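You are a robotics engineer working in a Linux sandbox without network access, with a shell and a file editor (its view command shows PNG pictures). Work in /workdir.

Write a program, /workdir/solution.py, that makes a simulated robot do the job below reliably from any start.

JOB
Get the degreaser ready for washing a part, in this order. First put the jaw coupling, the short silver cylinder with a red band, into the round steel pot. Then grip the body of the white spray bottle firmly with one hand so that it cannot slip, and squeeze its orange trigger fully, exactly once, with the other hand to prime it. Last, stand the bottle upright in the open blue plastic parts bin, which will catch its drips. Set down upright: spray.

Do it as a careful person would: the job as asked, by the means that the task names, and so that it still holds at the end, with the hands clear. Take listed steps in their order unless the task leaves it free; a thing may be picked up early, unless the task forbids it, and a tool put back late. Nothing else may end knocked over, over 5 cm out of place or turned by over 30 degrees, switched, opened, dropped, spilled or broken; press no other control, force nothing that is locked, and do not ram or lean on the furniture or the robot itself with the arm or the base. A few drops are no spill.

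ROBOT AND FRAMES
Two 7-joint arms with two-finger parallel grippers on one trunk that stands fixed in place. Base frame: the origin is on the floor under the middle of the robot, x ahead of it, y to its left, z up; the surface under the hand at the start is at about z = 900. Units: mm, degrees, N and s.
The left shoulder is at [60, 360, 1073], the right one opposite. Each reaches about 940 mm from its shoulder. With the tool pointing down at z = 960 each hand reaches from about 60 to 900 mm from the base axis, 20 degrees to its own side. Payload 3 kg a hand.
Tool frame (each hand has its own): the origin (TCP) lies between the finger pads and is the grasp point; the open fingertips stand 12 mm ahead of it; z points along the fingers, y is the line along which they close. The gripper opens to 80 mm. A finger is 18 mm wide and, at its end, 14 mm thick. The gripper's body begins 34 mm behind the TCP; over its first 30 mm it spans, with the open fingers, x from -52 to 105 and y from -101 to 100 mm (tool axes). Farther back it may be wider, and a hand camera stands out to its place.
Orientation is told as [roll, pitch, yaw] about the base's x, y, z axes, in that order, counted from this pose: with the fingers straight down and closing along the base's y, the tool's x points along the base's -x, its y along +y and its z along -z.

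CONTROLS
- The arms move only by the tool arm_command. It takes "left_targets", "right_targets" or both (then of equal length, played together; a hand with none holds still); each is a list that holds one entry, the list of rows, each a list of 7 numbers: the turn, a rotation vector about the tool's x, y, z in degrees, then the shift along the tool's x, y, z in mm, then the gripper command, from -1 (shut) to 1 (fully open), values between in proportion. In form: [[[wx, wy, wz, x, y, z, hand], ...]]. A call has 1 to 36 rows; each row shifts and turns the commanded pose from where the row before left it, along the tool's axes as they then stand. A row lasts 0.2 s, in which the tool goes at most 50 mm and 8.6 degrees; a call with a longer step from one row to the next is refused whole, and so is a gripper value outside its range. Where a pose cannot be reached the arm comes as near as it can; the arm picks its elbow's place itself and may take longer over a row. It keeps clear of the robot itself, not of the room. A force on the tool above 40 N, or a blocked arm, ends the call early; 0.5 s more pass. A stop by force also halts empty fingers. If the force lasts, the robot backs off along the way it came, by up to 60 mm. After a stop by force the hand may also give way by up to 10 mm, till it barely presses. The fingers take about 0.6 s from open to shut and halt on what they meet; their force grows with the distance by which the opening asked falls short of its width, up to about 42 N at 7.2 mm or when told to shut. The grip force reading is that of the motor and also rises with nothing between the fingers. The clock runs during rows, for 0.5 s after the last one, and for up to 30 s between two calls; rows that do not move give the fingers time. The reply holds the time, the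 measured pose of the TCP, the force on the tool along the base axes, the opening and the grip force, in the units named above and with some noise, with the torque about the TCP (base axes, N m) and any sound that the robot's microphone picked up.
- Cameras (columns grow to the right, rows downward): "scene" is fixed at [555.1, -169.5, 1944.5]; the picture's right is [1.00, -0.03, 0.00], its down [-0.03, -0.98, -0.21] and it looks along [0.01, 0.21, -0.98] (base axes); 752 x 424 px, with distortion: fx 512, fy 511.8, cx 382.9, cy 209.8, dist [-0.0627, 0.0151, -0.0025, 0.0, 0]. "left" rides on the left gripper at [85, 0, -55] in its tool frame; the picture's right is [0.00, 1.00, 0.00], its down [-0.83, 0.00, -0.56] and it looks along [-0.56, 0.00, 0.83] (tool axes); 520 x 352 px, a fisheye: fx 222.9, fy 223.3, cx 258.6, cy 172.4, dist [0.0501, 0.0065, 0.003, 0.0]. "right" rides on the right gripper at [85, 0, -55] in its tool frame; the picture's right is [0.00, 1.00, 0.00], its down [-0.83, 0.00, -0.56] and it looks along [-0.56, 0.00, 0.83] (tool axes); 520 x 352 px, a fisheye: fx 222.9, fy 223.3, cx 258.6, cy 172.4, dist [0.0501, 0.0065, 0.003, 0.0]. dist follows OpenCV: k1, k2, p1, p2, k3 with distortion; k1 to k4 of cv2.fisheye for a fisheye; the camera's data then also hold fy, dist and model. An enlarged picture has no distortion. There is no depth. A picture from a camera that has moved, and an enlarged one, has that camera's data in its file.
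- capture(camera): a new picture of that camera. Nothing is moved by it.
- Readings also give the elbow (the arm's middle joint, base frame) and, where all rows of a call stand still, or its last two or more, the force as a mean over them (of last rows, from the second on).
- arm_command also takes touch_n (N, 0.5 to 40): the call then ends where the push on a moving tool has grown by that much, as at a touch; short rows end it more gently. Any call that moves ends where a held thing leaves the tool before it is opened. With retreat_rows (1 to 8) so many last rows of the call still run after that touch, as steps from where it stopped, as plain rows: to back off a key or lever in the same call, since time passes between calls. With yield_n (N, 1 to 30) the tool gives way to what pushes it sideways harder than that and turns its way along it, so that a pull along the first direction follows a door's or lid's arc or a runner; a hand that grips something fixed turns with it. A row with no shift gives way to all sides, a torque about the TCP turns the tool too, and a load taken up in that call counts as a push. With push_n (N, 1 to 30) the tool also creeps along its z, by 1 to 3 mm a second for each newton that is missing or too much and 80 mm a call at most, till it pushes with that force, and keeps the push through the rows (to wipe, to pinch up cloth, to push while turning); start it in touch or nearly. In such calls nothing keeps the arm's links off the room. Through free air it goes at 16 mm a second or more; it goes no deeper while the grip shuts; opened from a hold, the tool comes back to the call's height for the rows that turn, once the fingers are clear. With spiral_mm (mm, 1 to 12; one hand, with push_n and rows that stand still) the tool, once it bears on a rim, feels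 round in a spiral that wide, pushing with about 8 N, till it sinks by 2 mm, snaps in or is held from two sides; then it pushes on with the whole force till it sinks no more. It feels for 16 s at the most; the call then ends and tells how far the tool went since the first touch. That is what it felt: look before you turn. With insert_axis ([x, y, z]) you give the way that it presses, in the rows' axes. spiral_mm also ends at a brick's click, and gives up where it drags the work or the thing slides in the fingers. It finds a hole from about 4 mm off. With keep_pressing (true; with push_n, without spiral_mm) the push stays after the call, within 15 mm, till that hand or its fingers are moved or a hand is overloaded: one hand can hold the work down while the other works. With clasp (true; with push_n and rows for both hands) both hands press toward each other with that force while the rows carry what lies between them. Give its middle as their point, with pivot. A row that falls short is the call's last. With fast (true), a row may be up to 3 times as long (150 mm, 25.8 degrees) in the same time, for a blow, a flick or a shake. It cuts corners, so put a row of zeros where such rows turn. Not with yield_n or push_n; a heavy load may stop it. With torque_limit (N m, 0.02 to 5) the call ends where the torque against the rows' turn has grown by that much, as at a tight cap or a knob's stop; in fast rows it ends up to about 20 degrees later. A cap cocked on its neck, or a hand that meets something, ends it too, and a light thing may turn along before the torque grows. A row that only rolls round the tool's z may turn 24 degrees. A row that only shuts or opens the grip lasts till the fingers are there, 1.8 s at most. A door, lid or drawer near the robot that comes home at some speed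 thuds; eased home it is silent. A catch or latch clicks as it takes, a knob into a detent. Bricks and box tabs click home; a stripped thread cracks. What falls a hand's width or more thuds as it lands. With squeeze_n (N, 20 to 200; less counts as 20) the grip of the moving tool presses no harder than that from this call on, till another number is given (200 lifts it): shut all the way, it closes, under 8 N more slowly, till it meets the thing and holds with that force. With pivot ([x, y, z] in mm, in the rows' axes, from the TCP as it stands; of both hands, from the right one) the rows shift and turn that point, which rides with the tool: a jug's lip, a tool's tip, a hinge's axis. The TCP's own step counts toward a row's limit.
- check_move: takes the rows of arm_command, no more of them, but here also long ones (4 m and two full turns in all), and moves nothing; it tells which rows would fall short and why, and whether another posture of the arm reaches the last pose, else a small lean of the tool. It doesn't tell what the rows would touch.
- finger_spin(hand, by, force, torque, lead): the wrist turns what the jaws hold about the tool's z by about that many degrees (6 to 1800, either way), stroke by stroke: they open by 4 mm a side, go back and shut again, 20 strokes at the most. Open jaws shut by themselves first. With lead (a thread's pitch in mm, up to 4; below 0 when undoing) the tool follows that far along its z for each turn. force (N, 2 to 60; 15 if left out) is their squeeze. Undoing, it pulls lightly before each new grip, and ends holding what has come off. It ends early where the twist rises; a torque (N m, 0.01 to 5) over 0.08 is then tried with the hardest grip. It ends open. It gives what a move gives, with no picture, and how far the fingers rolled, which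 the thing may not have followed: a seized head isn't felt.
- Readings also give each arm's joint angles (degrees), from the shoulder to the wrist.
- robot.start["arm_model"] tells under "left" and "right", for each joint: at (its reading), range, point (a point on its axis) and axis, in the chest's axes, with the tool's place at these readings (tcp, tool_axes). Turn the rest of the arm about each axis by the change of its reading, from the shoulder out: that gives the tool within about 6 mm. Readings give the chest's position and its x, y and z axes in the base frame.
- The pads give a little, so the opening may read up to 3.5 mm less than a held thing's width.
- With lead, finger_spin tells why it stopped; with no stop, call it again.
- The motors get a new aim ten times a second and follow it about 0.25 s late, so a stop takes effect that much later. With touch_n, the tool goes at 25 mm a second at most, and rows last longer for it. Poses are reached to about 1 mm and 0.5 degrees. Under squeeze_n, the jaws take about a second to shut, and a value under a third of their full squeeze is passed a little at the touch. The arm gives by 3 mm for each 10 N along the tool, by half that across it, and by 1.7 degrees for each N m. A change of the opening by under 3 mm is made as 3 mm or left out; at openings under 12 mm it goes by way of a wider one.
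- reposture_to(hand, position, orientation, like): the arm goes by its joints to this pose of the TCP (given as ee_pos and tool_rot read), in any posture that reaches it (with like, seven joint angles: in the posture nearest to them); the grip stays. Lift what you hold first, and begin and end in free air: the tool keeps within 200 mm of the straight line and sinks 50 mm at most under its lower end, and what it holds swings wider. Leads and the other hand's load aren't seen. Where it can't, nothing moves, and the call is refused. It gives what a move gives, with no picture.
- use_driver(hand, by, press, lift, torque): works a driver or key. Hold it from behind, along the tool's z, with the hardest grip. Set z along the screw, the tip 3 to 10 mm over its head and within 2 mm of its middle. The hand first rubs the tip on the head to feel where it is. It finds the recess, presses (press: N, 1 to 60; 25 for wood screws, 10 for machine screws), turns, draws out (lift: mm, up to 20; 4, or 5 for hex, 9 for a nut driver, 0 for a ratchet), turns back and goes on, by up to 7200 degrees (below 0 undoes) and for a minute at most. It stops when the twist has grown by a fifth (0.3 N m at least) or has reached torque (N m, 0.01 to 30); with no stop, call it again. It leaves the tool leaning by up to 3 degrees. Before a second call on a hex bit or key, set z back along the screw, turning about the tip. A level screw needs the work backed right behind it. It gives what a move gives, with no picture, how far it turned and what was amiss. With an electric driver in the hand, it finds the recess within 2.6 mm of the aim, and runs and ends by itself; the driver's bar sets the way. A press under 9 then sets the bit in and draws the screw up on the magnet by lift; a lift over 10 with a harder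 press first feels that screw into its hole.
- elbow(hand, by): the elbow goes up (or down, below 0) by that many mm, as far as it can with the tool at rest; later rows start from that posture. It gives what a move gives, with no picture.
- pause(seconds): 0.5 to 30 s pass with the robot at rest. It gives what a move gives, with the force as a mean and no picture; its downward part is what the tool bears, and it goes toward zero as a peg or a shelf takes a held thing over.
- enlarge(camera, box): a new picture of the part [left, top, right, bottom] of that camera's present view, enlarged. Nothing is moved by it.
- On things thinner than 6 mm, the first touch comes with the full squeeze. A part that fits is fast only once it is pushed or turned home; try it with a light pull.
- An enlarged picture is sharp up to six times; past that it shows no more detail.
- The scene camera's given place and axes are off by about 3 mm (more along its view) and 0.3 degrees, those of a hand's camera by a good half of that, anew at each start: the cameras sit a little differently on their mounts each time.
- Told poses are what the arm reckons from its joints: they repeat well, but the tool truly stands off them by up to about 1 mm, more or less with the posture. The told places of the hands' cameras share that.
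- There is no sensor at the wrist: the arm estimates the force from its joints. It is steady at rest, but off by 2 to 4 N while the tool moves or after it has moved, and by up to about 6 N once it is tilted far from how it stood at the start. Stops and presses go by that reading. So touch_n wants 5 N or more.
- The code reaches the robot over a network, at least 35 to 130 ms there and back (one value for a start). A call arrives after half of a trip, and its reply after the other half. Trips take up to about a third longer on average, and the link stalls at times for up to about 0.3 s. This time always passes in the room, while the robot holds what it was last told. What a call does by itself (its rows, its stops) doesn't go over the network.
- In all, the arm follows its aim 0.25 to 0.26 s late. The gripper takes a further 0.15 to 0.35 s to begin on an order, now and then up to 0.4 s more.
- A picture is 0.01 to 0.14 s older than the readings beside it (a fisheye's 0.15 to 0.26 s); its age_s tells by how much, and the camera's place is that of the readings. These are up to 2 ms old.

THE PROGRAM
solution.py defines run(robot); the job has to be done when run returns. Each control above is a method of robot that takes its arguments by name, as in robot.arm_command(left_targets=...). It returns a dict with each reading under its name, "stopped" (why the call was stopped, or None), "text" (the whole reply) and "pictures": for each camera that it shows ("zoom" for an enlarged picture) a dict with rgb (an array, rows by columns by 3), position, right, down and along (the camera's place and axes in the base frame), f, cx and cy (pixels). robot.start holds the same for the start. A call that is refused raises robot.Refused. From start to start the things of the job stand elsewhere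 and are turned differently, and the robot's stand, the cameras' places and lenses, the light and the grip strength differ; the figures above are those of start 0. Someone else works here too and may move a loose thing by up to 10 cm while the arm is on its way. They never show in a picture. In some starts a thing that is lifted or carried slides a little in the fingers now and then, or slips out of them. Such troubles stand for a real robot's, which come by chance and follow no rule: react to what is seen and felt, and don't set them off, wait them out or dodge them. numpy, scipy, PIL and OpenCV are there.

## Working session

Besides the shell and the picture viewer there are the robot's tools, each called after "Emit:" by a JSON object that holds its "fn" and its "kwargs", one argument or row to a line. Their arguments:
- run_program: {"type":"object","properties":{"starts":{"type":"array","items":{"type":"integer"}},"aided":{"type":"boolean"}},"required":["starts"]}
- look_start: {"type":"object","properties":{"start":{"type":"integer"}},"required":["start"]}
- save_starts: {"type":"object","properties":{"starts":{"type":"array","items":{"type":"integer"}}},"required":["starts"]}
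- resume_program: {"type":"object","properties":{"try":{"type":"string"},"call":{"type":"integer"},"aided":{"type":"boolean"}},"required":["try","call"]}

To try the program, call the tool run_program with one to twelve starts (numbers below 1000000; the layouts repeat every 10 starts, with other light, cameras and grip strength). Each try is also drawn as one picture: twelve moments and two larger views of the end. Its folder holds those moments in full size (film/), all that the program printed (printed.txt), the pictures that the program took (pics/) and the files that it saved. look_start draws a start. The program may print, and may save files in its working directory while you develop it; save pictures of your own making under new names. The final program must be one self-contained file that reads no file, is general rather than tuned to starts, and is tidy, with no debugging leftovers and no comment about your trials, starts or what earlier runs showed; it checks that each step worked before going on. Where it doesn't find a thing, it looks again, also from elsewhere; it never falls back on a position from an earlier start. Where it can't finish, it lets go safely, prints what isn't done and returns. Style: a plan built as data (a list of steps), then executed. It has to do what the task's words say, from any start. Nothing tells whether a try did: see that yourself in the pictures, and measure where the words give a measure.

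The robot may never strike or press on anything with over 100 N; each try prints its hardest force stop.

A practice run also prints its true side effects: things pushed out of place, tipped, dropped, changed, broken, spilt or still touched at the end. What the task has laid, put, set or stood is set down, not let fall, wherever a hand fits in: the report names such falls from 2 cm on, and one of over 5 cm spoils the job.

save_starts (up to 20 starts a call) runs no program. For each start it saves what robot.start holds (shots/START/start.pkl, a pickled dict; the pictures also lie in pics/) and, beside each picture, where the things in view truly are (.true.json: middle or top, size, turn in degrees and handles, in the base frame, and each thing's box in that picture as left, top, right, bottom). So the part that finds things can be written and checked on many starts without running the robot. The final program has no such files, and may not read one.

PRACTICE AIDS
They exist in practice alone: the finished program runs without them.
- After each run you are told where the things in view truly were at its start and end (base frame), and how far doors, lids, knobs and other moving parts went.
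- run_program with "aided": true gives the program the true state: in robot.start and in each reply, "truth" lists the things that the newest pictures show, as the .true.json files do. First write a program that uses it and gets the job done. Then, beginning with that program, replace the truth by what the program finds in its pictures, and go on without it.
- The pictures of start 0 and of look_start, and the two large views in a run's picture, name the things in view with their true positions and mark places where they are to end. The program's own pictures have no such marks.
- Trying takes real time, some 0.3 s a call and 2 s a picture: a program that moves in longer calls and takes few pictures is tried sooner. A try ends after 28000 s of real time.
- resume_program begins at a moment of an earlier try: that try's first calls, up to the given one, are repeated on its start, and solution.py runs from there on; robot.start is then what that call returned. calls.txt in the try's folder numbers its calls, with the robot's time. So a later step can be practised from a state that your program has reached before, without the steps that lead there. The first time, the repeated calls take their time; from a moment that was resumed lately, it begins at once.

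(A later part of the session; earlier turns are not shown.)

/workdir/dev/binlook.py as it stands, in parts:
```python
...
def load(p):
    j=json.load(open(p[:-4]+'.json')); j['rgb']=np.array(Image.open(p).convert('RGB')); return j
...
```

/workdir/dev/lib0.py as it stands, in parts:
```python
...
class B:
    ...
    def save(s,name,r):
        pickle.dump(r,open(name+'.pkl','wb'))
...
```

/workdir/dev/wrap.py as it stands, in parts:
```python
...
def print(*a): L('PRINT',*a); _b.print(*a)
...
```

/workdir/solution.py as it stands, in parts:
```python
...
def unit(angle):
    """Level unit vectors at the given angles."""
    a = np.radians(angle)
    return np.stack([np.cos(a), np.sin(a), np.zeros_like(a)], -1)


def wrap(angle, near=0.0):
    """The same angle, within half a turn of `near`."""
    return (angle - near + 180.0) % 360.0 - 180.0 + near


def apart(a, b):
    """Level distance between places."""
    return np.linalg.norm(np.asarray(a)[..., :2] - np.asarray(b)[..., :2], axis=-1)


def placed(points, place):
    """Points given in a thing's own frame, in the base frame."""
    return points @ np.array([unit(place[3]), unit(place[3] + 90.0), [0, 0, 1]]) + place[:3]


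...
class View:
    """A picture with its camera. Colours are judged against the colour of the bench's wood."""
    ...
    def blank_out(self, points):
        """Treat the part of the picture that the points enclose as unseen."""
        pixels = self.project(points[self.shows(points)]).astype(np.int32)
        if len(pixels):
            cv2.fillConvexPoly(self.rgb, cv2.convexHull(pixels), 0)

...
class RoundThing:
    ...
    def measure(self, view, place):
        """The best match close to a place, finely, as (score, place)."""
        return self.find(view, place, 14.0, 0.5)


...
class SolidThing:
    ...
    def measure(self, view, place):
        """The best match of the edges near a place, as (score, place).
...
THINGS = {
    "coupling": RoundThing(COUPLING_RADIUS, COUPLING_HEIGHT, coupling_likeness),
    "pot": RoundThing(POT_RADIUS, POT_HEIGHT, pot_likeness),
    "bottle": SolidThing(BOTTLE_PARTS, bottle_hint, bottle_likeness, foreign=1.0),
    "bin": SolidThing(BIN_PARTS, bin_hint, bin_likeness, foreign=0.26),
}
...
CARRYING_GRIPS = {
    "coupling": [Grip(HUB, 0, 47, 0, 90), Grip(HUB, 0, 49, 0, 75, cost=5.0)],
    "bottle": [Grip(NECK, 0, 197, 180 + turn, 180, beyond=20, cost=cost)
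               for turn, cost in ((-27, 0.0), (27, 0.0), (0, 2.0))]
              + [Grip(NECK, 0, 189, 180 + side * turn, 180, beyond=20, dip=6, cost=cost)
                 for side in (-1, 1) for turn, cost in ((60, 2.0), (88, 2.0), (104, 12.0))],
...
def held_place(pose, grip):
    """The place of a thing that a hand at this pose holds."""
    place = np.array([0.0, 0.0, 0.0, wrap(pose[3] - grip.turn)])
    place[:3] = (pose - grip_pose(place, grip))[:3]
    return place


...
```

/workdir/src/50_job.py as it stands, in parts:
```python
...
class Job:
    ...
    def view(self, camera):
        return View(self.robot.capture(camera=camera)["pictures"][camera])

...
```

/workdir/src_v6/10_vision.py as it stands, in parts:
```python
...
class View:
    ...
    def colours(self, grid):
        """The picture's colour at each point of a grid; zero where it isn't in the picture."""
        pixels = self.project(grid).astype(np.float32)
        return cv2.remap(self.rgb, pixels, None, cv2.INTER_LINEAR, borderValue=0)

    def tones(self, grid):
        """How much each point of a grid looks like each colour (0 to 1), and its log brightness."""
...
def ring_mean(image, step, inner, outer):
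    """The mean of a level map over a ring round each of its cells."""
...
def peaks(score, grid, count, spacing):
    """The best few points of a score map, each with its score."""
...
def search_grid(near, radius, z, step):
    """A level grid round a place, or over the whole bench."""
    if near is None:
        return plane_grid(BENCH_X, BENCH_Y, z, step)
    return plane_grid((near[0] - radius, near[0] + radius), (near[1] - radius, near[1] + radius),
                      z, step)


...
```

```bash
mkdir -p /workdir/dev; cd /workdir; cat > dev/potlooks.py <<'E'
"""Pot measurements from the pictures taken with the coupling held over the pot."""
import sys,json,glob,re,pickle; sys.path.insert(0,'/workdir')
import numpy as np
from PIL import Image
import solution as S
POTS={0:(574,49),1:(616,-112),2:(559,322),3:(569,132),4:(631,-39),5:(642,31),6:(523,-22),7:(695,-194),8:(611,271),9:(469,163)}
def pic(f):
    j=json.load(open(f)); j['rgb']=np.array(Image.open(f[:-5]+'.png').convert('RGB')); return j
def pose_of(j):
    r,d,a=(np.array(j[k]) for k in('right','down','along'))
    x=-0.83*d-0.56*a; z=-0.56*d+0.83*a; x/=np.linalg.norm(x); z/=np.linalg.norm(z)
    tcp=np.array(j['position'])-85*x+55*z
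    h=np.degrees(np.arctan2(-r[0],r[1])); t=S.wrap(np.degrees(np.arctan2(-z[2],z@S.unit(h))),90.)
    return np.array([*tcp,h,t])
def looks(pattern):
    for run in sorted(glob.glob(f'/workdir/runs/{pattern}')):
        st=int(re.search(r'start(\d+)',run).group(1)); true=np.array([*POTS[st%10],900,0.])
        for f in sorted(glob.glob(f'{run}/pics/*_left.json')+glob.glob(f'{run}/pics/*_right.json')):
            p=pose_of(json.load(open(f)))
            if 1025<p[2]<1300 and S.apart(p,true)<45 and abs(p[4]-90)<20:
                yield run,f,true,p
if __name__=='__main__':
  for pat in sys.argv[1:]:
    for run,f,true,p in looks(pat):
        v=S.View(pic(f)); grip=S.CARRYING_GRIPS['coupling'][0 if p[4]>82 else 1]
        held=S.held_place(p,grip); v.blank_out(S.placed(S.THINGS['coupling'].outline,held-[0,0,6,0]))
        s,q=S.THINGS['pot'].measure(v,true)
        print(run.split('/')[-1],f.split('/')[-1][:-5],'tcp-pot',np.round((p[:2]-true[:2])),'z',round(p[2]),'h',round(p[3]),'t',round(p[4]),'score %.2f'%s,'err',np.round((q-true)[:2],1))
E
python3 dev/potlooks.py '057*' '056*' '053*'
```

```text
057_start210 030_right tcp-pot [-0.  1.] z 1063 h 45 t 90 score 0.50 err [ 0.6 -3.9]
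057_start210 033_right tcp-pot [ 0. -4.] z 1055 h 45 t 90 score 0.35 err [ -1.9 -12.4]
057_start210 042_right tcp-pot [ -1. -13.] z 1050 h 45 t 90 score 0.24 err [-5.9 -0.9]
057_start210 049_right tcp-pot [ -2. -12.] z 1061 h 45 t 90 score 0.28 err [-5.4 -1.9]
057_start210 053_right tcp-pot [ -3. -15.] z 1055 h 45 t 90 score 0.24 err [-5.4 -0.9]
057_start210 058_right tcp-pot [ -3. -15.] z 1061 h 45 t 89 score 0.27 err [-5.4 -1.9]
057_start210 064_right tcp-pot [ -3. -15.] z 1062 h 45 t 89 score 0.28 err [-4.9 -1.9]
057_start210 068_right tcp-pot [ -3. -15.] z 1062 h 45 t 89 score 0.28 err [-4.9 -1.9]
057_start210 116_right tcp-pot [-3. -2.] z 1061 h 45 t 90 score 0.46 err [-0.9 -6.4]
057_start210 119_right tcp-pot [ 0. -6.] z 1055 h 45 t 90 score 0.35 err [-1.4 -5.4]
057_start210 126_right tcp-pot [-1. -5.] z 1080 h 45 t 90 score 0.72 err [ 0.1 -7.9]
057_start210 128_right tcp-pot [-1. -6.] z 1080 h 45 t 90 score 0.72 err [ 0.1 -7.9]
057_start211 092_right tcp-pot [-0.  1.] z 1063 h 45 t 75 score 0.86 err [-2.4  0.1]
057_start211 095_right tcp-pot [-3. -1.] z 1055 h 45 t 75 score 0.65 err [-2.9 -0.4]
057_start211 102_right tcp-pot [-3. -1.] z 1081 h 45 t 75 score 0.87 err [-2.4  0.1]
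057_start211 105_right tcp-pot [-3. -1.] z 1081 h 45 t 75 score 0.86 err [-2.4  0.1]
057_start212 040_left tcp-pot [ 5. -3.] z 1259 h 0 t 75 score 0.81 err [ 1.1 -4.4]
057_start212 044_left tcp-pot [ 1. -5.] z 1054 h 0 t 75 score 0.68 err [ 1.1 -3.9]
057_start212 052_left tcp-pot [ 2. -4.] z 1081 h 0 t 75 score 0.91 err [ 0.1 -7.4]
057_start212 054_left tcp-pot [ 2. -4.] z 1081 h 0 t 75 score 0.91 err [ 0.1 -7.4]
057_start213 035_right tcp-pot [-1.  1.] z 1063 h 60 t 90 score 0.60 err [ 0.1 -0.9]
057_start213 038_right tcp-pot [-0. -0.] z 1054 h 60 t 90 score 0.47 err [ 0.1 -0.9]
057_start213 046_right tcp-pot [-1. -1.] z 1079 h 60 t 90 score 0.86 err [ 0.1 -0.9]
057_start213 048_right tcp-pot [-1. -1.] z 1079 h 60 t 90 score 0.87 err [ 0.1 -0.9]
057_start214 059_right tcp-pot [-1.  1.] z 1062 h 105 t 90 score 0.73 err [-0.4 -0.4]
057_start214 062_right tcp-pot [-1. -0.] z 1055 h 105 t 90 score 0.62 err [-0.4 -0.4]
057_start214 070_right tcp-pot [-1. -0.] z 1079 h 105 t 90 score 0.89 err [ 0.1 -0.4]
057_start214 072_right tcp-pot [-1. -0.] z 1079 h 105 t 90 score 0.90 err [ 0.1 -0.4]
057_start215 037_right tcp-pot [ 0. -1.] z 1062 h -15 t 90 score 0.64 err [ 0.1 -0.9]
057_start215 040_right tcp-pot [ 1. -1.] z 1055 h -15 t 90 score 0.58 err [ 0.1 -0.9]
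057_start215 048_right tcp-pot [ 1. -0.] z 1079 h -15 t 90 score 0.88 err [ 1.1 -0.9]
057_start215 050_right tcp-pot [ 1. -0.] z 1079 h -15 t 90 score 0.89 err [ 1.1 -0.9]
057_start216 093_right tcp-pot [-6. -3.] z 1063 h 15 t 75 score 0.81 err [-3.9 -3.4]
057_start216 096_right tcp-pot [-5. -3.] z 1055 h 15 t 75 score 0.68 err [-3.9 -2.9]
057_start216 103_right tcp-pot [-4. -4.] z 1081 h 15 t 75 score 0.90 err [-3.4 -3.9]
057_start216 105_right tcp-pot [-4. -4.] z 1081 h 15 t 75 score 0.90 err [-3.4 -3.9]
057_start217 107_right tcp-pot [10. -1.] z 1062 h 30 t 90 score 0.86 err [-2.4 -1.9]
057_start217 110_right tcp-pot [-3. -2.] z 1054 h 30 t 90 score 0.51 err [-2.4 -1.9]
057_start217 117_right tcp-pot [-4. -2.] z 1079 h 30 t 90 score 0.79 err [-1.9 -2.9]
057_start217 119_right tcp-pot [-4. -2.] z 1079 h 30 t 90 score 0.79 err [-1.9 -2.4]
057_start218 034_left tcp-pot [-1. -6.] z 1063 h -15 t 75 score 0.76 err [-2.4  0.1]
057_start218 037_left tcp-pot [-4.  1.] z 1055 h -15 t 75 score 0.59 err [-2.9 -0.4]
057_start218 045_left tcp-pot [-5. -0.] z 1080 h -15 t 75 score 0.90 err [-5.4 -0.4]
057_start218 047_left tcp-pot [-5.  0.] z 1081 h -15 t 75 score 0.91 err [-5.4 -0.4]
057_start219 039_right tcp-pot [-1. -1.] z 1064 h 120 t 75 score 0.85 err [1.1 0.1]
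057_start219 042_right tcp-pot [ 2. -1.] z 1055 h 120 t 75 score 0.66 err [1.1 0.1]
057_start219 050_right tcp-pot [ 1. -1.] z 1082 h 120 t 75 score 0.85 err [1.6 0.1]
057_start219 052_right tcp-pot [ 1. -1.] z 1082 h 120 t 75 score 0.85 err [1.6 0.1]
057_start222 037_left tcp-pot [-5. -1.] z 1063 h 0 t 75 score 0.89 err [-4.4  0.1]
057_start222 040_left tcp-pot [-6.  0.] z 1054 h 0 t 75 score 0.66 err [-4.4  0.6]
057_start222 048_left tcp-pot [-7.  1.] z 1081 h 0 t 75 score 0.92 err [-4.9  0.1]
057_start222 050_left tcp-pot [-7.  1.] z 1081 h 0 t 75 score 0.92 err [-4.9  0.1]
057_start229 058_right tcp-pot [-0.  0.] z 1062 h 120 t 75 score 0.83 err [ 1.1 -0.4]
057_start229 061_right tcp-pot [ 2. -1.] z 1055 h 120 t 75 score 0.64 err [ 1.1 -0.9]
057_start229 070_right tcp-pot [ 2. -0.] z 1081 h 120 t 75 score 0.85 err [2.6 0.1]
057_start229 072_right tcp-pot [ 2. -0.] z 1081 h 120 t 75 score 0.85 err [2.6 0.1]
056_start180 035_right tcp-pot [-0. -4.] z 1062 h 45 t 90 score 0.65 err [-0.9 -1.4]
056_start180 038_right tcp-pot [-1. -1.] z 1055 h 45 t 90 score 0.60 err [-0.9 -0.9]
056_start180 046_right tcp-pot [-1. -1.] z 1079 h 45 t 90 score 0.89 err [-0.4 -0.9]
056_start180 048_right tcp-pot [-1. -1.] z 1079 h 45 t 90 score 0.89 err [-0.4 -0.9]
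056_start181 037_right tcp-pot [ 1. -3.] z 1061 h 30 t 90 score 0.71 err [-1.9 -1.9]
056_start181 040_right tcp-pot [-2. -2.] z 1055 h 30 t 90 score 0.57 err [-1.9 -1.9]
056_start181 048_right tcp-pot [-2. -2.] z 1079 h 30 t 90 score 0.90 err [-1.4 -1.9]
056_start181 050_right tcp-pot [-2. -2.] z 1079 h 30 t 90 score 0.90 err [-1.4 -1.9]
056_start182 043_left tcp-pot [-0. -1.] z 1063 h 0 t 75 score 0.91 err [-0.4  0.6]
056_start182 046_left tcp-pot [-1.  1.] z 1054 h 0 t 75 score 0.69 err [-0.4  0.1]
056_start182 054_left tcp-pot [-1.  1.] z 1081 h 0 t 75 score 0.94 err [0.1 0.1]
056_start182 056_left tcp-pot [-1.  1.] z 1081 h 0 t 75 score 0.93 err [0.1 0.1]
056_start183 143_left tcp-pot [-4.  1.] z 1061 h -90 t 90 score 0.64 err [-2.4 -0.4]
056_start183 147_left tcp-pot [-3. -1.] z 1055 h -90 t 90 score 0.64 err [-1.9 -0.4]
056_start183 154_left tcp-pot [-4. -1.] z 1078 h -90 t 90 score 0.91 err [-2.4 -0.9]
056_start183 156_left tcp-pot [-4. -1.] z 1078 h -90 t 90 score 0.91 err [-2.4 -0.9]
056_start184 041_right tcp-pot [-0. -3.] z 1061 h 30 t 90 score 0.71 err [-2.4 -2.9]
056_start184 045_right tcp-pot [-3. -3.] z 1055 h 30 t 90 score 0.55 err [-2.4 -2.9]
056_start184 053_right tcp-pot [-2. -3.] z 1078 h 30 t 90 score 0.89 err [-2.4 -3.4]
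056_start184 055_right tcp-pot [-2. -3.] z 1078 h 30 t 90 score 0.89 err [-2.4 -3.4]
056_start185 057_left tcp-pot [-1. -3.] z 1061 h -45 t 90 score 0.82 err [-1.9  0.6]
056_start185 061_left tcp-pot [-1.  0.] z 1054 h -45 t 90 score 0.65 err [-1.9  0.6]
056_start185 069_left tcp-pot [0. 1.] z 1078 h -45 t 90 score 0.88 err [-0.9  0.1]
056_start185 071_left tcp-pot [0. 1.] z 1078 h -45 t 90 score 0.88 err [-0.9  0.1]
056_start186 032_right tcp-pot [-3. -1.] z 1063 h 45 t 90 score 0.59 err [ 1.6 -2.4]
056_start186 035_right tcp-pot [ 1. -3.] z 1055 h 45 t 90 score 0.53 err [ 1.6 -2.4]
056_start186 043_right tcp-pot [ 1. -3.] z 1079 h 45 t 90 score 0.86 err [ 4.1 -4.9]
056_start186 045_right tcp-pot [ 1. -3.] z 1079 h 45 t 90 score 0.87 err [ 4.1 -4.9]
056_start187 090_right tcp-pot [ 0. -2.] z 1062 h -15 t 90 score 0.72 err [-2.4  1.1]
056_start187 093_right tcp-pot [-2.  1.] z 1055 h -15 t 90 score 0.56 err [-2.4  1.6]
056_start187 100_right tcp-pot [-3.  1.] z 1079 h -15 t 90 score 0.89 err [-2.9  0.1]
056_start187 102_right tcp-pot [-3.  1.] z 1079 h -15 t 90 score 0.89 err [-2.9  0.1]
056_start188 047_left tcp-pot [-7. -1.] z 1062 h -45 t 90 score 0.60 err [-1.4  0.1]
056_start188 050_left tcp-pot [-2. -0.] z 1054 h -45 t 90 score 0.58 err [-1.4  0.1]
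056_start188 058_left tcp-pot [-3.  0.] z 1078 h -45 t 89 score 0.90 err [-2.9 -0.4]
056_start188 060_left tcp-pot [-3.  0.] z 1078 h -45 t 89 score 0.89 err [-2.9 -0.4]
056_start189 112_right tcp-pot [-3. -0.] z 1063 h 45 t 75 score 0.88 err [-1.4 -2.9]
056_start189 115_right tcp-pot [-2. -4.] z 1054 h 45 t 75 score 0.65 err [-1.4 -2.9]
056_start189 122_right tcp-pot [-2. -3.] z 1081 h 45 t 75 score 0.92 err [-0.9 -2.9]
056_start189 124_right tcp-pot [-2. -3.] z 1081 h 45 t 75 score 0.91 err [-0.9 -2.9]
056_start192 043_left tcp-pot [-1. -1.] z 1064 h 0 t 74 score 0.92 err [-0.4 -1.4]
056_start192 046_left tcp-pot [-0. -1.] z 1055 h 0 t 75 score 0.75 err [-0.9 -0.9]
056_start192 054_left tcp-pot [-1. -2.] z 1081 h 0 t 75 score 0.91 err [-0.4 -1.4]
056_start192 056_left tcp-pot [-1. -2.] z 1081 h 0 t 75 score 0.91 err [-0.4 -1.4]
056_start202 170_left tcp-pot [-1. -5.] z 1062 h -15 t 90 score 0.60 err [-3.4 -2.4]
056_start202 173_left tcp-pot [-4. -3.] z 1055 h -15 t 90 score 0.46 err [-3.4 -2.4]
056_start202 180_left tcp-pot [-3. -3.] z 1078 h -15 t 90 score 0.81 err [-3.4 -2.4]
056_start202 182_left tcp-pot [-3. -3.] z 1078 h -15 t 90 score 0.81 err [-3.4 -2.9]
053_start160 032_right tcp-pot [ 0. -2.] z 1061 h 45 t 90 score 0.68 err [-0.9 -2.4]
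053_start160 035_right tcp-pot [-1. -3.] z 1056 h 45 t 90 score 0.56 err [-0.9 -2.4]
053_start160 043_right tcp-pot [-0. -3.] z 1079 h 45 t 90 score 0.86 err [ 0.1 -3.4]
053_start160 045_right tcp-pot [-0. -3.] z 1079 h 45 t 90 score 0.86 err [ 0.1 -3.4]
053_start161 035_right tcp-pot [-1. -1.] z 1062 h 30 t 90 score 0.68 err [-1.4 -2.4]
053_start161 038_right tcp-pot [-1. -2.] z 1054 h 30 t 90 score 0.58 err [-1.4 -2.4]
053_start161 046_right tcp-pot [-2. -3.] z 1079 h 30 t 90 score 0.88 err [-0.9 -4.4]
053_start161 048_right tcp-pot [-2. -3.] z 1079 h 30 t 90 score 0.88 err [-0.9 -4.4]
053_start162 123_left tcp-pot [ 0. -3.] z 1062 h 45 t 90 score 0.62 err [ 1.6 -1.9]
053_start162 126_left tcp-pot [ 2. -3.] z 1054 h 45 t 90 score 0.55 err [ 1.1 -1.9]
053_start162 133_left tcp-pot [ 1. -3.] z 1079 h 45 t 90 score 0.80 err [ 2.6 -0.9]
053_start162 135_left tcp-pot [ 1. -3.] z 1079 h 45 t 90 score 0.80 err [ 2.6 -0.9]
053_start163 060_right tcp-pot [-3. -1.] z 1062 h 90 t 90 score 0.59 err [ 1.1 -1.4]
053_start163 063_right tcp-pot [ 2. -1.] z 1055 h 90 t 90 score 0.54 err [ 1.1 -1.4]
053_start163 071_right tcp-pot [ 1. -2.] z 1078 h 90 t 90 score 0.83 err [ 1.1 -1.4]
053_start163 073_right tcp-pot [ 1. -2.] z 1078 h 90 t 90 score 0.83 err [ 1.1 -1.4]
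053_start164 037_right tcp-pot [ 3. -0.] z 1061 h 30 t 90 score 0.70 err [ 0.6 -0.4]
053_start164 041_right tcp-pot [ 0. -1.] z 1055 h 30 t 90 score 0.55 err [ 0.6 -0.4]
053_start164 049_right tcp-pot [2. 1.] z 1080 h 30 t 89 score 0.88 err [ 1.1 -0.4]
053_start164 051_right tcp-pot [2. 1.] z 1080 h 30 t 89 score 0.88 err [ 1.1 -0.4]
053_start165 059_left tcp-pot [-2.  2.] z 1061 h 45 t 90 score 0.63 err [-1.9 -0.4]
053_start165 063_left tcp-pot [-2.  1.] z 1055 h 45 t 90 score 0.55 err [-1.9 -0.4]
053_start165 071_left tcp-pot [-1.  0.] z 1078 h 45 t 90 score 0.88 err [-3.9 -1.4]
053_start165 073_left tcp-pot [-1.  0.] z 1078 h 45 t 90 score 0.88 err [-3.9 -1.4]
053_start166 036_right tcp-pot [-3.  2.] z 1062 h 45 t 89 score 0.66 err [-2.4 -1.9]
053_start166 039_right tcp-pot [-3. -2.] z 1055 h 45 t 89 score 0.50 err [-1.9 -2.4]
053_start166 047_right tcp-pot [-2. -2.] z 1079 h 45 t 90 score 0.83 err [-1.4 -3.4]
053_start166 049_right tcp-pot [-2. -2.] z 1079 h 45 t 90 score 0.83 err [-1.4 -3.4]
053_start167 090_right tcp-pot [-1.  3.] z 1061 h -15 t 90 score 0.62 err [-2.9 -1.4]
053_start167 093_right tcp-pot [-4. -1.] z 1055 h -15 t 90 score 0.47 err [-2.9 -0.9]
053_start167 100_right tcp-pot [-3. -1.] z 1079 h -15 t 90 score 0.81 err [-2.4 -1.4]
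053_start167 102_right tcp-pot [-3. -1.] z 1079 h -15 t 90 score 0.82 err [-2.4 -1.4]
053_start168 052_left tcp-pot [ 1. -4.] z 1061 h -44 t 90 score 0.81 err [-1.4 -1.9]
053_start168 055_left tcp-pot [-1. -3.] z 1054 h -45 t 90 score 0.64 err [-1.4 -1.9]
053_start168 063_left tcp-pot [-1. -2.] z 1078 h -45 t 90 score 0.90 err [-1.9 -2.9]
053_start168 065_left tcp-pot [-1. -2.] z 1078 h -45 t 90 score 0.90 err [-1.9 -2.9]
053_start169 042_right tcp-pot [-2.  1.] z 1064 h 120 t 75 score 0.88 err [0.6 0.6]
053_start169 045_right tcp-pot [ 0. -1.] z 1055 h 120 t 75 score 0.69 err [1.1 0.1]
053_start169 053_right tcp-pot [ 2. -0.] z 1081 h 120 t 75 score 0.85 err [ 2.6 -0.4]
053_start169 055_right tcp-pot [ 2. -0.] z 1081 h 120 t 75 score 0.85 err [ 2.6 -0.4]
053_start171 060_right tcp-pot [ 5. -7.] z 1062 h 45 t 90 score 0.77 err [-2.9 -1.9]
053_start171 063_right tcp-pot [-3. -2.] z 1054 h 45 t 90 score 0.59 err [-2.9 -2.4]
053_start171 071_right tcp-pot [-4. -2.] z 1079 h 45 t 90 score 0.87 err [-3.9 -1.4]
053_start171 073_right tcp-pot [-4. -2.] z 1079 h 45 t 90 score 0.87 err [-3.9 -1.4]
053_start172 200_left tcp-pot [-3.  1.] z 1060 h -15 t 90 score 0.67 err [-2.4  1.1]
053_start172 203_left tcp-pot [-2.  1.] z 1054 h -15 t 90 score 0.62 err [-2.9  1.1]
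053_start172 210_left tcp-pot [-3.  1.] z 1078 h -15 t 89 score 0.91 err [-2.9  1.6]
053_start172 212_left tcp-pot [-3.  1.] z 1078 h -15 t 89 score 0.91 err [-2.9  1.6]
```

```bash
cd /workdir; cat > /tmp/potmaps.py <<'E'
import sys; sys.path.insert(0,'/workdir/dev'); sys.path.insert(0,'/workdir')
from potlooks import *
import cv2
items=[('057_start210','030_right'),('057_start210','033_right'),('057_start210','116_right'),('056_start180','035_right'),('056_start180','038_right')]
cols=[]
for run,n in items:
    f=f'/workdir/runs/{run}/pics/{n}.json'; j=pic(f); p=pose_of(j); true=np.array([574,49,900,0.])
    v=S.View(j); grip=S.CARRYING_GRIPS['coupling'][0]
    grid=S.search_grid(true,75,980,0.5)
    raw=v.colours(grid).copy()
    held=S.held_place(p,grip); v.blank_out(S.placed(S.THINGS['coupling'].outline,held-[0,0,6,0]))
    t=v.tones(grid); s,q=S.THINGS['pot'].measure(v,true)
    a=np.clip(raw*1.2,0,255).astype(np.uint8).copy()
    b=np.dstack([t['grey']*255,t['grey']*255,t['grey']*255+80*(1-t['seen'])]).clip(0,255).astype(np.uint8).copy()
    for im in (b,):
        cv2.circle(im,(150,150),97,(0,255,0),1); cv2.circle(im,(int(150+2*(q[0]-true[0])),int(150+2*(q[1]-true[1]))),97,(255,0,0),1)
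    print(run,n,v.wood.round(),round(s,2))
    cols.append(np.vstack([a,b]))
Image.fromarray(np.hstack(cols)).save('/tmp/potmaps.png')
E
python3 /tmp/potmaps.py
```

```text
057_start210 030_right [135. 108.  78.] 0.5
057_start210 033_right [136. 109.  78.] 0.35
057_start210 116_right [144. 116.  84.] 0.46
056_start180 035_right [130. 110.  85.] 0.65
056_start180 038_right [130. 110.  84.] 0.6
```

View /tmp/potmaps.png

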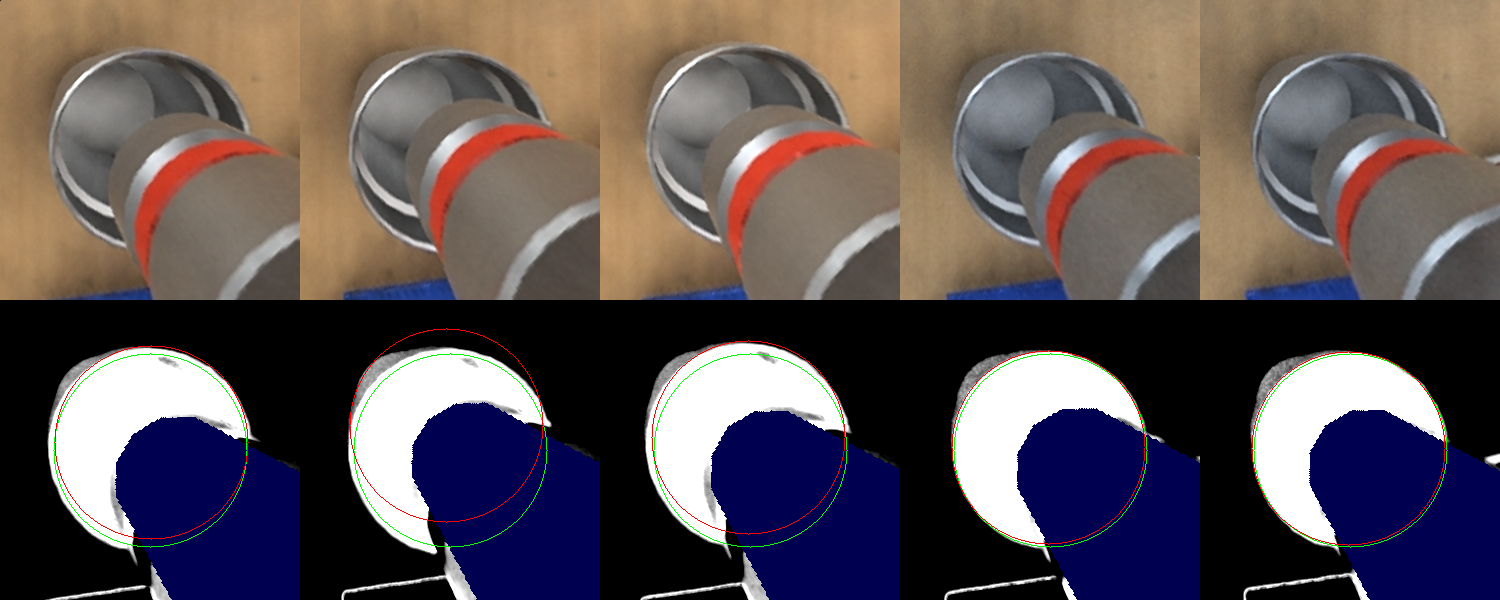

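Emit:
{"fn": "save_starts", "kwargs": {
  "starts": [210,180]
}}

```text
shots/210: start.pkl, pics/000_scene.true.json, pics/000_right.true.json, pics/000_left.true.json
shots/180: start.pkl, pics/000_scene.true.json, pics/000_right.true.json, pics/000_left.true.json
```

```bash
cd /workdir; cat > dev/potscale.py <<'E'
import sys,time; sys.path.insert(0,'/workdir/dev'); sys.path.insert(0,'/workdir')
from potlooks import *
def find(self, view, near, radius, step, scale):
    grid = S.search_grid(near, radius + 1.4 * self.radius, near[2] + self.height, step)
    tones = view.tones(grid); st=step/scale
    score = self.likeness(lambda tone, *ring: S.ring_mean(tones[tone], st, *ring)
                          / np.maximum(S.ring_mean(tones["seen"], st, *ring), 0.6))
    score[S.apart(grid, near) > radius] = 0.0
    best, point = S.peaks(score, grid, 1, step)[0]
    return best, np.array([point[0], point[1], near[2], 0.0])
SC=(0.94,0.96,0.98,1.0,1.02,1.04,1.06)
if __name__=='__main__':
  for pat in sys.argv[1:]:
    for run,f,true,p in looks(pat):
        if p[2]>1070: continue
        v=S.View(pic(f)); grip=S.CARRYING_GRIPS['coupling'][0 if p[4]>82 else 1]
        held=S.held_place(p,grip); v.blank_out(S.placed(S.THINGS['coupling'].outline,held-[0,0,6,0]))
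        r=[find(S.THINGS['pot'],v,true,14,0.5,s) for s in SC]
        b=int(np.argmax([x[0] for x in r]))
        print(run.split('/')[-1],f.split('/')[-1][:-5],'z',round(p[2]),'h',round(p[3]),'t',round(p[4]),'| fixed %.2f'%r[3][0],np.round((r[3][1]-true)[:2],1),'| scale',SC[b],'%.2f'%r[b][0],np.round((r[b][1]-true)[:2],1))
E
python3 dev/potscale.py '057*' '056*' '053*'
```

```text
057_start210 030_right z 1063 h 45 t 90 | fixed 0.50 [ 0.6 -3.9] | scale 1.04 0.74 [-0.9 -1.4]
057_start210 033_right z 1055 h 45 t 90 | fixed 0.35 [ -1.9 -12.4] | scale 1.04 0.55 [-0.9 -0.9]
057_start210 042_right z 1050 h 45 t 90 | fixed 0.24 [-5.9 -0.9] | scale 1.06 0.37 [-1.9 -2.4]
057_start210 049_right z 1061 h 45 t 90 | fixed 0.28 [-5.4 -1.9] | scale 1.04 0.45 [-2.4 -2.9]
057_start210 053_right z 1055 h 45 t 90 | fixed 0.24 [-5.4 -0.9] | scale 1.04 0.34 [-2.4 -2.4]
057_start210 058_right z 1061 h 45 t 89 | fixed 0.27 [-5.4 -1.9] | scale 1.04 0.41 [-2.4 -2.9]
057_start210 064_right z 1062 h 45 t 89 | fixed 0.28 [-4.9 -1.9] | scale 1.04 0.40 [-2.4 -2.9]
057_start210 068_right z 1062 h 45 t 89 | fixed 0.28 [-4.9 -1.9] | scale 1.04 0.40 [-2.4 -2.9]
057_start210 116_right z 1061 h 45 t 90 | fixed 0.46 [-0.9 -6.4] | scale 1.04 0.68 [-1.9 -3.4]
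057_start210 119_right z 1055 h 45 t 90 | fixed 0.35 [-1.4 -5.4] | scale 1.04 0.59 [-2.4 -2.9]
057_start211 092_right z 1063 h 45 t 75 | fixed 0.86 [-2.4  0.1] | scale 1.0 0.86 [-2.4  0.1]
057_start211 095_right z 1055 h 45 t 75 | fixed 0.65 [-2.9 -0.4] | scale 1.0 0.65 [-2.9 -0.4]
057_start212 044_left z 1054 h 0 t 75 | fixed 0.68 [ 1.1 -3.9] | scale 1.02 0.69 [ 2.1 -3.9]
057_start213 035_right z 1063 h 60 t 90 | fixed 0.60 [ 0.1 -0.9] | scale 1.02 0.66 [ 0.1 -0.4]
057_start213 038_right z 1054 h 60 t 90 | fixed 0.47 [ 0.1 -0.9] | scale 1.02 0.54 [ 0.6 -0.4]
057_start214 059_right z 1062 h 105 t 90 | fixed 0.73 [-0.4 -0.4] | scale 1.0 0.73 [-0.4 -0.4]
057_start214 062_right z 1055 h 105 t 90 | fixed 0.62 [-0.4 -0.4] | scale 1.0 0.62 [-0.4 -0.4]
057_start215 037_right z 1062 h -15 t 90 | fixed 0.64 [ 0.1 -0.9] | scale 0.98 0.71 [-0.9 -0.9]
057_start215 040_right z 1055 h -15 t 90 | fixed 0.58 [ 0.1 -0.9] | scale 0.98 0.64 [-0.9 -0.9]
057_start216 093_right z 1063 h 15 t 75 | fixed 0.81 [-3.9 -3.4] | scale 1.0 0.81 [-3.9 -3.4]
057_start216 096_right z 1055 h 15 t 75 | fixed 0.68 [-3.9 -2.9] | scale 1.0 0.68 [-3.9 -2.9]
057_start217 107_right z 1062 h 30 t 90 | fixed 0.86 [-2.4 -1.9] | scale 1.02 0.94 [-1.4 -1.9]
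057_start217 110_right z 1054 h 30 t 90 | fixed 0.51 [-2.4 -1.9] | scale 1.02 0.56 [-1.4 -1.9]
057_start218 034_left z 1063 h -15 t 75 | fixed 0.76 [-2.4  0.1] | scale 1.04 0.86 [-0.4 -0.4]
057_start218 037_left z 1055 h -15 t 75 | fixed 0.59 [-2.9 -0.4] | scale 1.02 0.64 [-1.9 -0.4]
057_start219 039_right z 1064 h 120 t 75 | fixed 0.85 [1.1 0.1] | scale 0.98 0.87 [ 1.6 -0.4]
057_start219 042_right z 1055 h 120 t 75 | fixed 0.66 [1.1 0.1] | scale 0.98 0.67 [ 2.1 -0.4]
057_start222 037_left z 1063 h 0 t 75 | fixed 0.89 [-4.4  0.1] | scale 1.0 0.89 [-4.4  0.1]
057_start222 040_left z 1054 h 0 t 75 | fixed 0.66 [-4.4  0.6] | scale 1.0 0.66 [-4.4  0.6]
057_start229 058_right z 1062 h 120 t 75 | fixed 0.83 [ 1.1 -0.4] | scale 0.98 0.87 [ 2.1 -0.9]
057_start229 061_right z 1055 h 120 t 75 | fixed 0.64 [ 1.1 -0.9] | scale 0.98 0.69 [ 2.1 -1.4]
056_start180 035_right z 1062 h 45 t 90 | fixed 0.65 [-0.9 -1.4] | scale 1.0 0.65 [-0.9 -1.4]
056_start180 038_right z 1055 h 45 t 90 | fixed 0.60 [-0.9 -0.9] | scale 1.0 0.60 [-0.9 -0.9]
056_start181 037_right z 1061 h 30 t 90 | fixed 0.71 [-1.9 -1.9] | scale 1.0 0.71 [-1.9 -1.9]
056_start181 040_right z 1055 h 30 t 90 | fixed 0.57 [-1.9 -1.9] | scale 0.98 0.57 [-2.9 -1.9]
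056_start182 043_left z 1063 h 0 t 75 | fixed 0.91 [-0.4  0.6] | scale 1.0 0.91 [-0.4  0.6]
056_start182 046_left z 1054 h 0 t 75 | fixed 0.69 [-0.4  0.1] | scale 1.02 0.71 [0.6 0.6]
056_start183 143_left z 1061 h -90 t 90 | fixed 0.64 [-2.4 -0.4] | scale 0.98 0.64 [-1.9  0.6]
056_start183 147_left z 1055 h -90 t 90 | fixed 0.64 [-1.9 -0.4] | scale 1.0 0.64 [-1.9 -0.4]
056_start184 041_right z 1061 h 30 t 90 | fixed 0.71 [-2.4 -2.9] | scale 1.0 0.71 [-2.4 -2.9]
056_start184 045_right z 1055 h 30 t 90 | fixed 0.55 [-2.4 -2.9] | scale 1.0 0.55 [-2.4 -2.9]
056_start185 057_left z 1061 h -45 t 90 | fixed 0.82 [-1.9  0.6] | scale 1.0 0.82 [-1.9  0.6]
056_start185 061_left z 1054 h -45 t 90 | fixed 0.65 [-1.9  0.6] | scale 1.0 0.65 [-1.9  0.6]
056_start186 032_right z 1063 h 45 t 90 | fixed 0.59 [ 1.6 -2.4] | scale 1.0 0.59 [ 1.6 -2.4]
056_start186 035_right z 1055 h 45 t 90 | fixed 0.53 [ 1.6 -2.4] | scale 1.02 0.53 [ 2.1 -1.9]
056_start187 090_right z 1062 h -15 t 90 | fixed 0.72 [-2.4  1.1] | scale 1.02 0.75 [-1.9  1.1]
056_start187 093_right z 1055 h -15 t 90 | fixed 0.56 [-2.4  1.6] | scale 1.02 0.58 [-1.9  1.6]
056_start188 047_left z 1062 h -45 t 90 | fixed 0.60 [-1.4  0.1] | scale 0.98 0.63 [-2.4  0.6]
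056_start188 050_left z 1054 h -45 t 90 | fixed 0.58 [-1.4  0.1] | scale 0.98 0.61 [-2.4  0.6]
056_start189 112_right z 1063 h 45 t 75 | fixed 0.88 [-1.4 -2.9] | scale 1.02 0.89 [-0.9 -2.4]
056_start189 115_right z 1054 h 45 t 75 | fixed 0.65 [-1.4 -2.9] | scale 1.02 0.68 [-0.9 -2.9]
056_start192 043_left z 1064 h 0 t 74 | fixed 0.92 [-0.4 -1.4] | scale 1.0 0.92 [-0.4 -1.4]
056_start192 046_left z 1055 h 0 t 75 | fixed 0.75 [-0.9 -0.9] | scale 1.0 0.75 [-0.9 -0.9]
056_start202 170_left z 1062 h -15 t 90 | fixed 0.60 [-3.4 -2.4] | scale 1.04 0.77 [-1.4 -1.4]
056_start202 173_left z 1055 h -15 t 90 | fixed 0.46 [-3.4 -2.4] | scale 1.04 0.58 [-1.4 -1.4]
053_start160 032_right z 1061 h 45 t 90 | fixed 0.68 [-0.9 -2.4] | scale 0.98 0.72 [-1.9 -2.9]
053_start160 035_right z 1056 h 45 t 90 | fixed 0.56 [-0.9 -2.4] | scale 0.98 0.60 [-1.9 -2.9]
053_start161 035_right z 1062 h 30 t 90 | fixed 0.68 [-1.4 -2.4] | scale 1.0 0.68 [-1.4 -2.4]
053_start161 038_right z 1054 h 30 t 90 | fixed 0.58 [-1.4 -2.4] | scale 1.0 0.58 [-1.4 -2.4]
053_start162 123_left z 1062 h 45 t 90 | fixed 0.62 [ 1.6 -1.9] | scale 0.98 0.65 [ 0.6 -2.4]
053_start162 126_left z 1054 h 45 t 90 | fixed 0.55 [ 1.1 -1.9] | scale 0.98 0.58 [ 0.6 -2.4]
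053_start163 060_right z 1062 h 90 t 90 | fixed 0.59 [ 1.1 -1.4] | scale 1.02 0.66 [ 1.1 -0.9]
053_start163 063_right z 1055 h 90 t 90 | fixed 0.54 [ 1.1 -1.4] | scale 1.02 0.61 [ 1.1 -0.9]
053_start164 037_right z 1061 h 30 t 90 | fixed 0.70 [ 0.6 -0.4] | scale 1.02 0.71 [1.1 0.1]
053_start164 041_right z 1055 h 30 t 90 | fixed 0.55 [ 0.6 -0.4] | scale 1.02 0.56 [1.1 0.1]
053_start165 059_left z 1061 h 45 t 90 | fixed 0.63 [-1.9 -0.4] | scale 1.02 0.67 [-1.4  0.1]
053_start165 063_left z 1055 h 45 t 90 | fixed 0.55 [-1.9 -0.4] | scale 1.02 0.58 [-1.4  0.1]
053_start166 036_right z 1062 h 45 t 89 | fixed 0.66 [-2.4 -1.9] | scale 1.02 0.73 [-1.9 -1.9]
053_start166 039_right z 1055 h 45 t 89 | fixed 0.50 [-1.9 -2.4] | scale 1.02 0.57 [-1.4 -1.9]
053_start167 090_right z 1061 h -15 t 90 | fixed 0.62 [-2.9 -1.4] | scale 1.04 0.67 [-1.4 -1.4]
053_start167 093_right z 1055 h -15 t 90 | fixed 0.47 [-2.9 -0.9] | scale 1.04 0.56 [-0.9 -0.4]
053_start168 052_left z 1061 h -44 t 90 | fixed 0.81 [-1.4 -1.9] | scale 1.0 0.81 [-1.4 -1.9]
053_start168 055_left z 1054 h -45 t 90 | fixed 0.64 [-1.4 -1.9] | scale 1.0 0.64 [-1.4 -1.9]
053_start169 042_right z 1064 h 120 t 75 | fixed 0.88 [0.6 0.6] | scale 1.0 0.88 [0.6 0.6]
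053_start169 045_right z 1055 h 120 t 75 | fixed 0.69 [1.1 0.1] | scale 1.0 0.69 [1.1 0.1]
053_start171 060_right z 1062 h 45 t 90 | fixed 0.77 [-2.9 -1.9] | scale 1.0 0.77 [-2.9 -1.9]
053_start171 063_right z 1054 h 45 t 90 | fixed 0.59 [-2.9 -2.4] | scale 1.0 0.59 [-2.9 -2.4]
053_start172 200_left z 1060 h -15 t 90 | fixed 0.67 [-2.4  1.1] | scale 1.0 0.67 [-2.4  1.1]
053_start172 203_left z 1054 h -15 t 90 | fixed 0.62 [-2.9  1.1] | scale 1.0 0.62 [-2.9  1.1]
```

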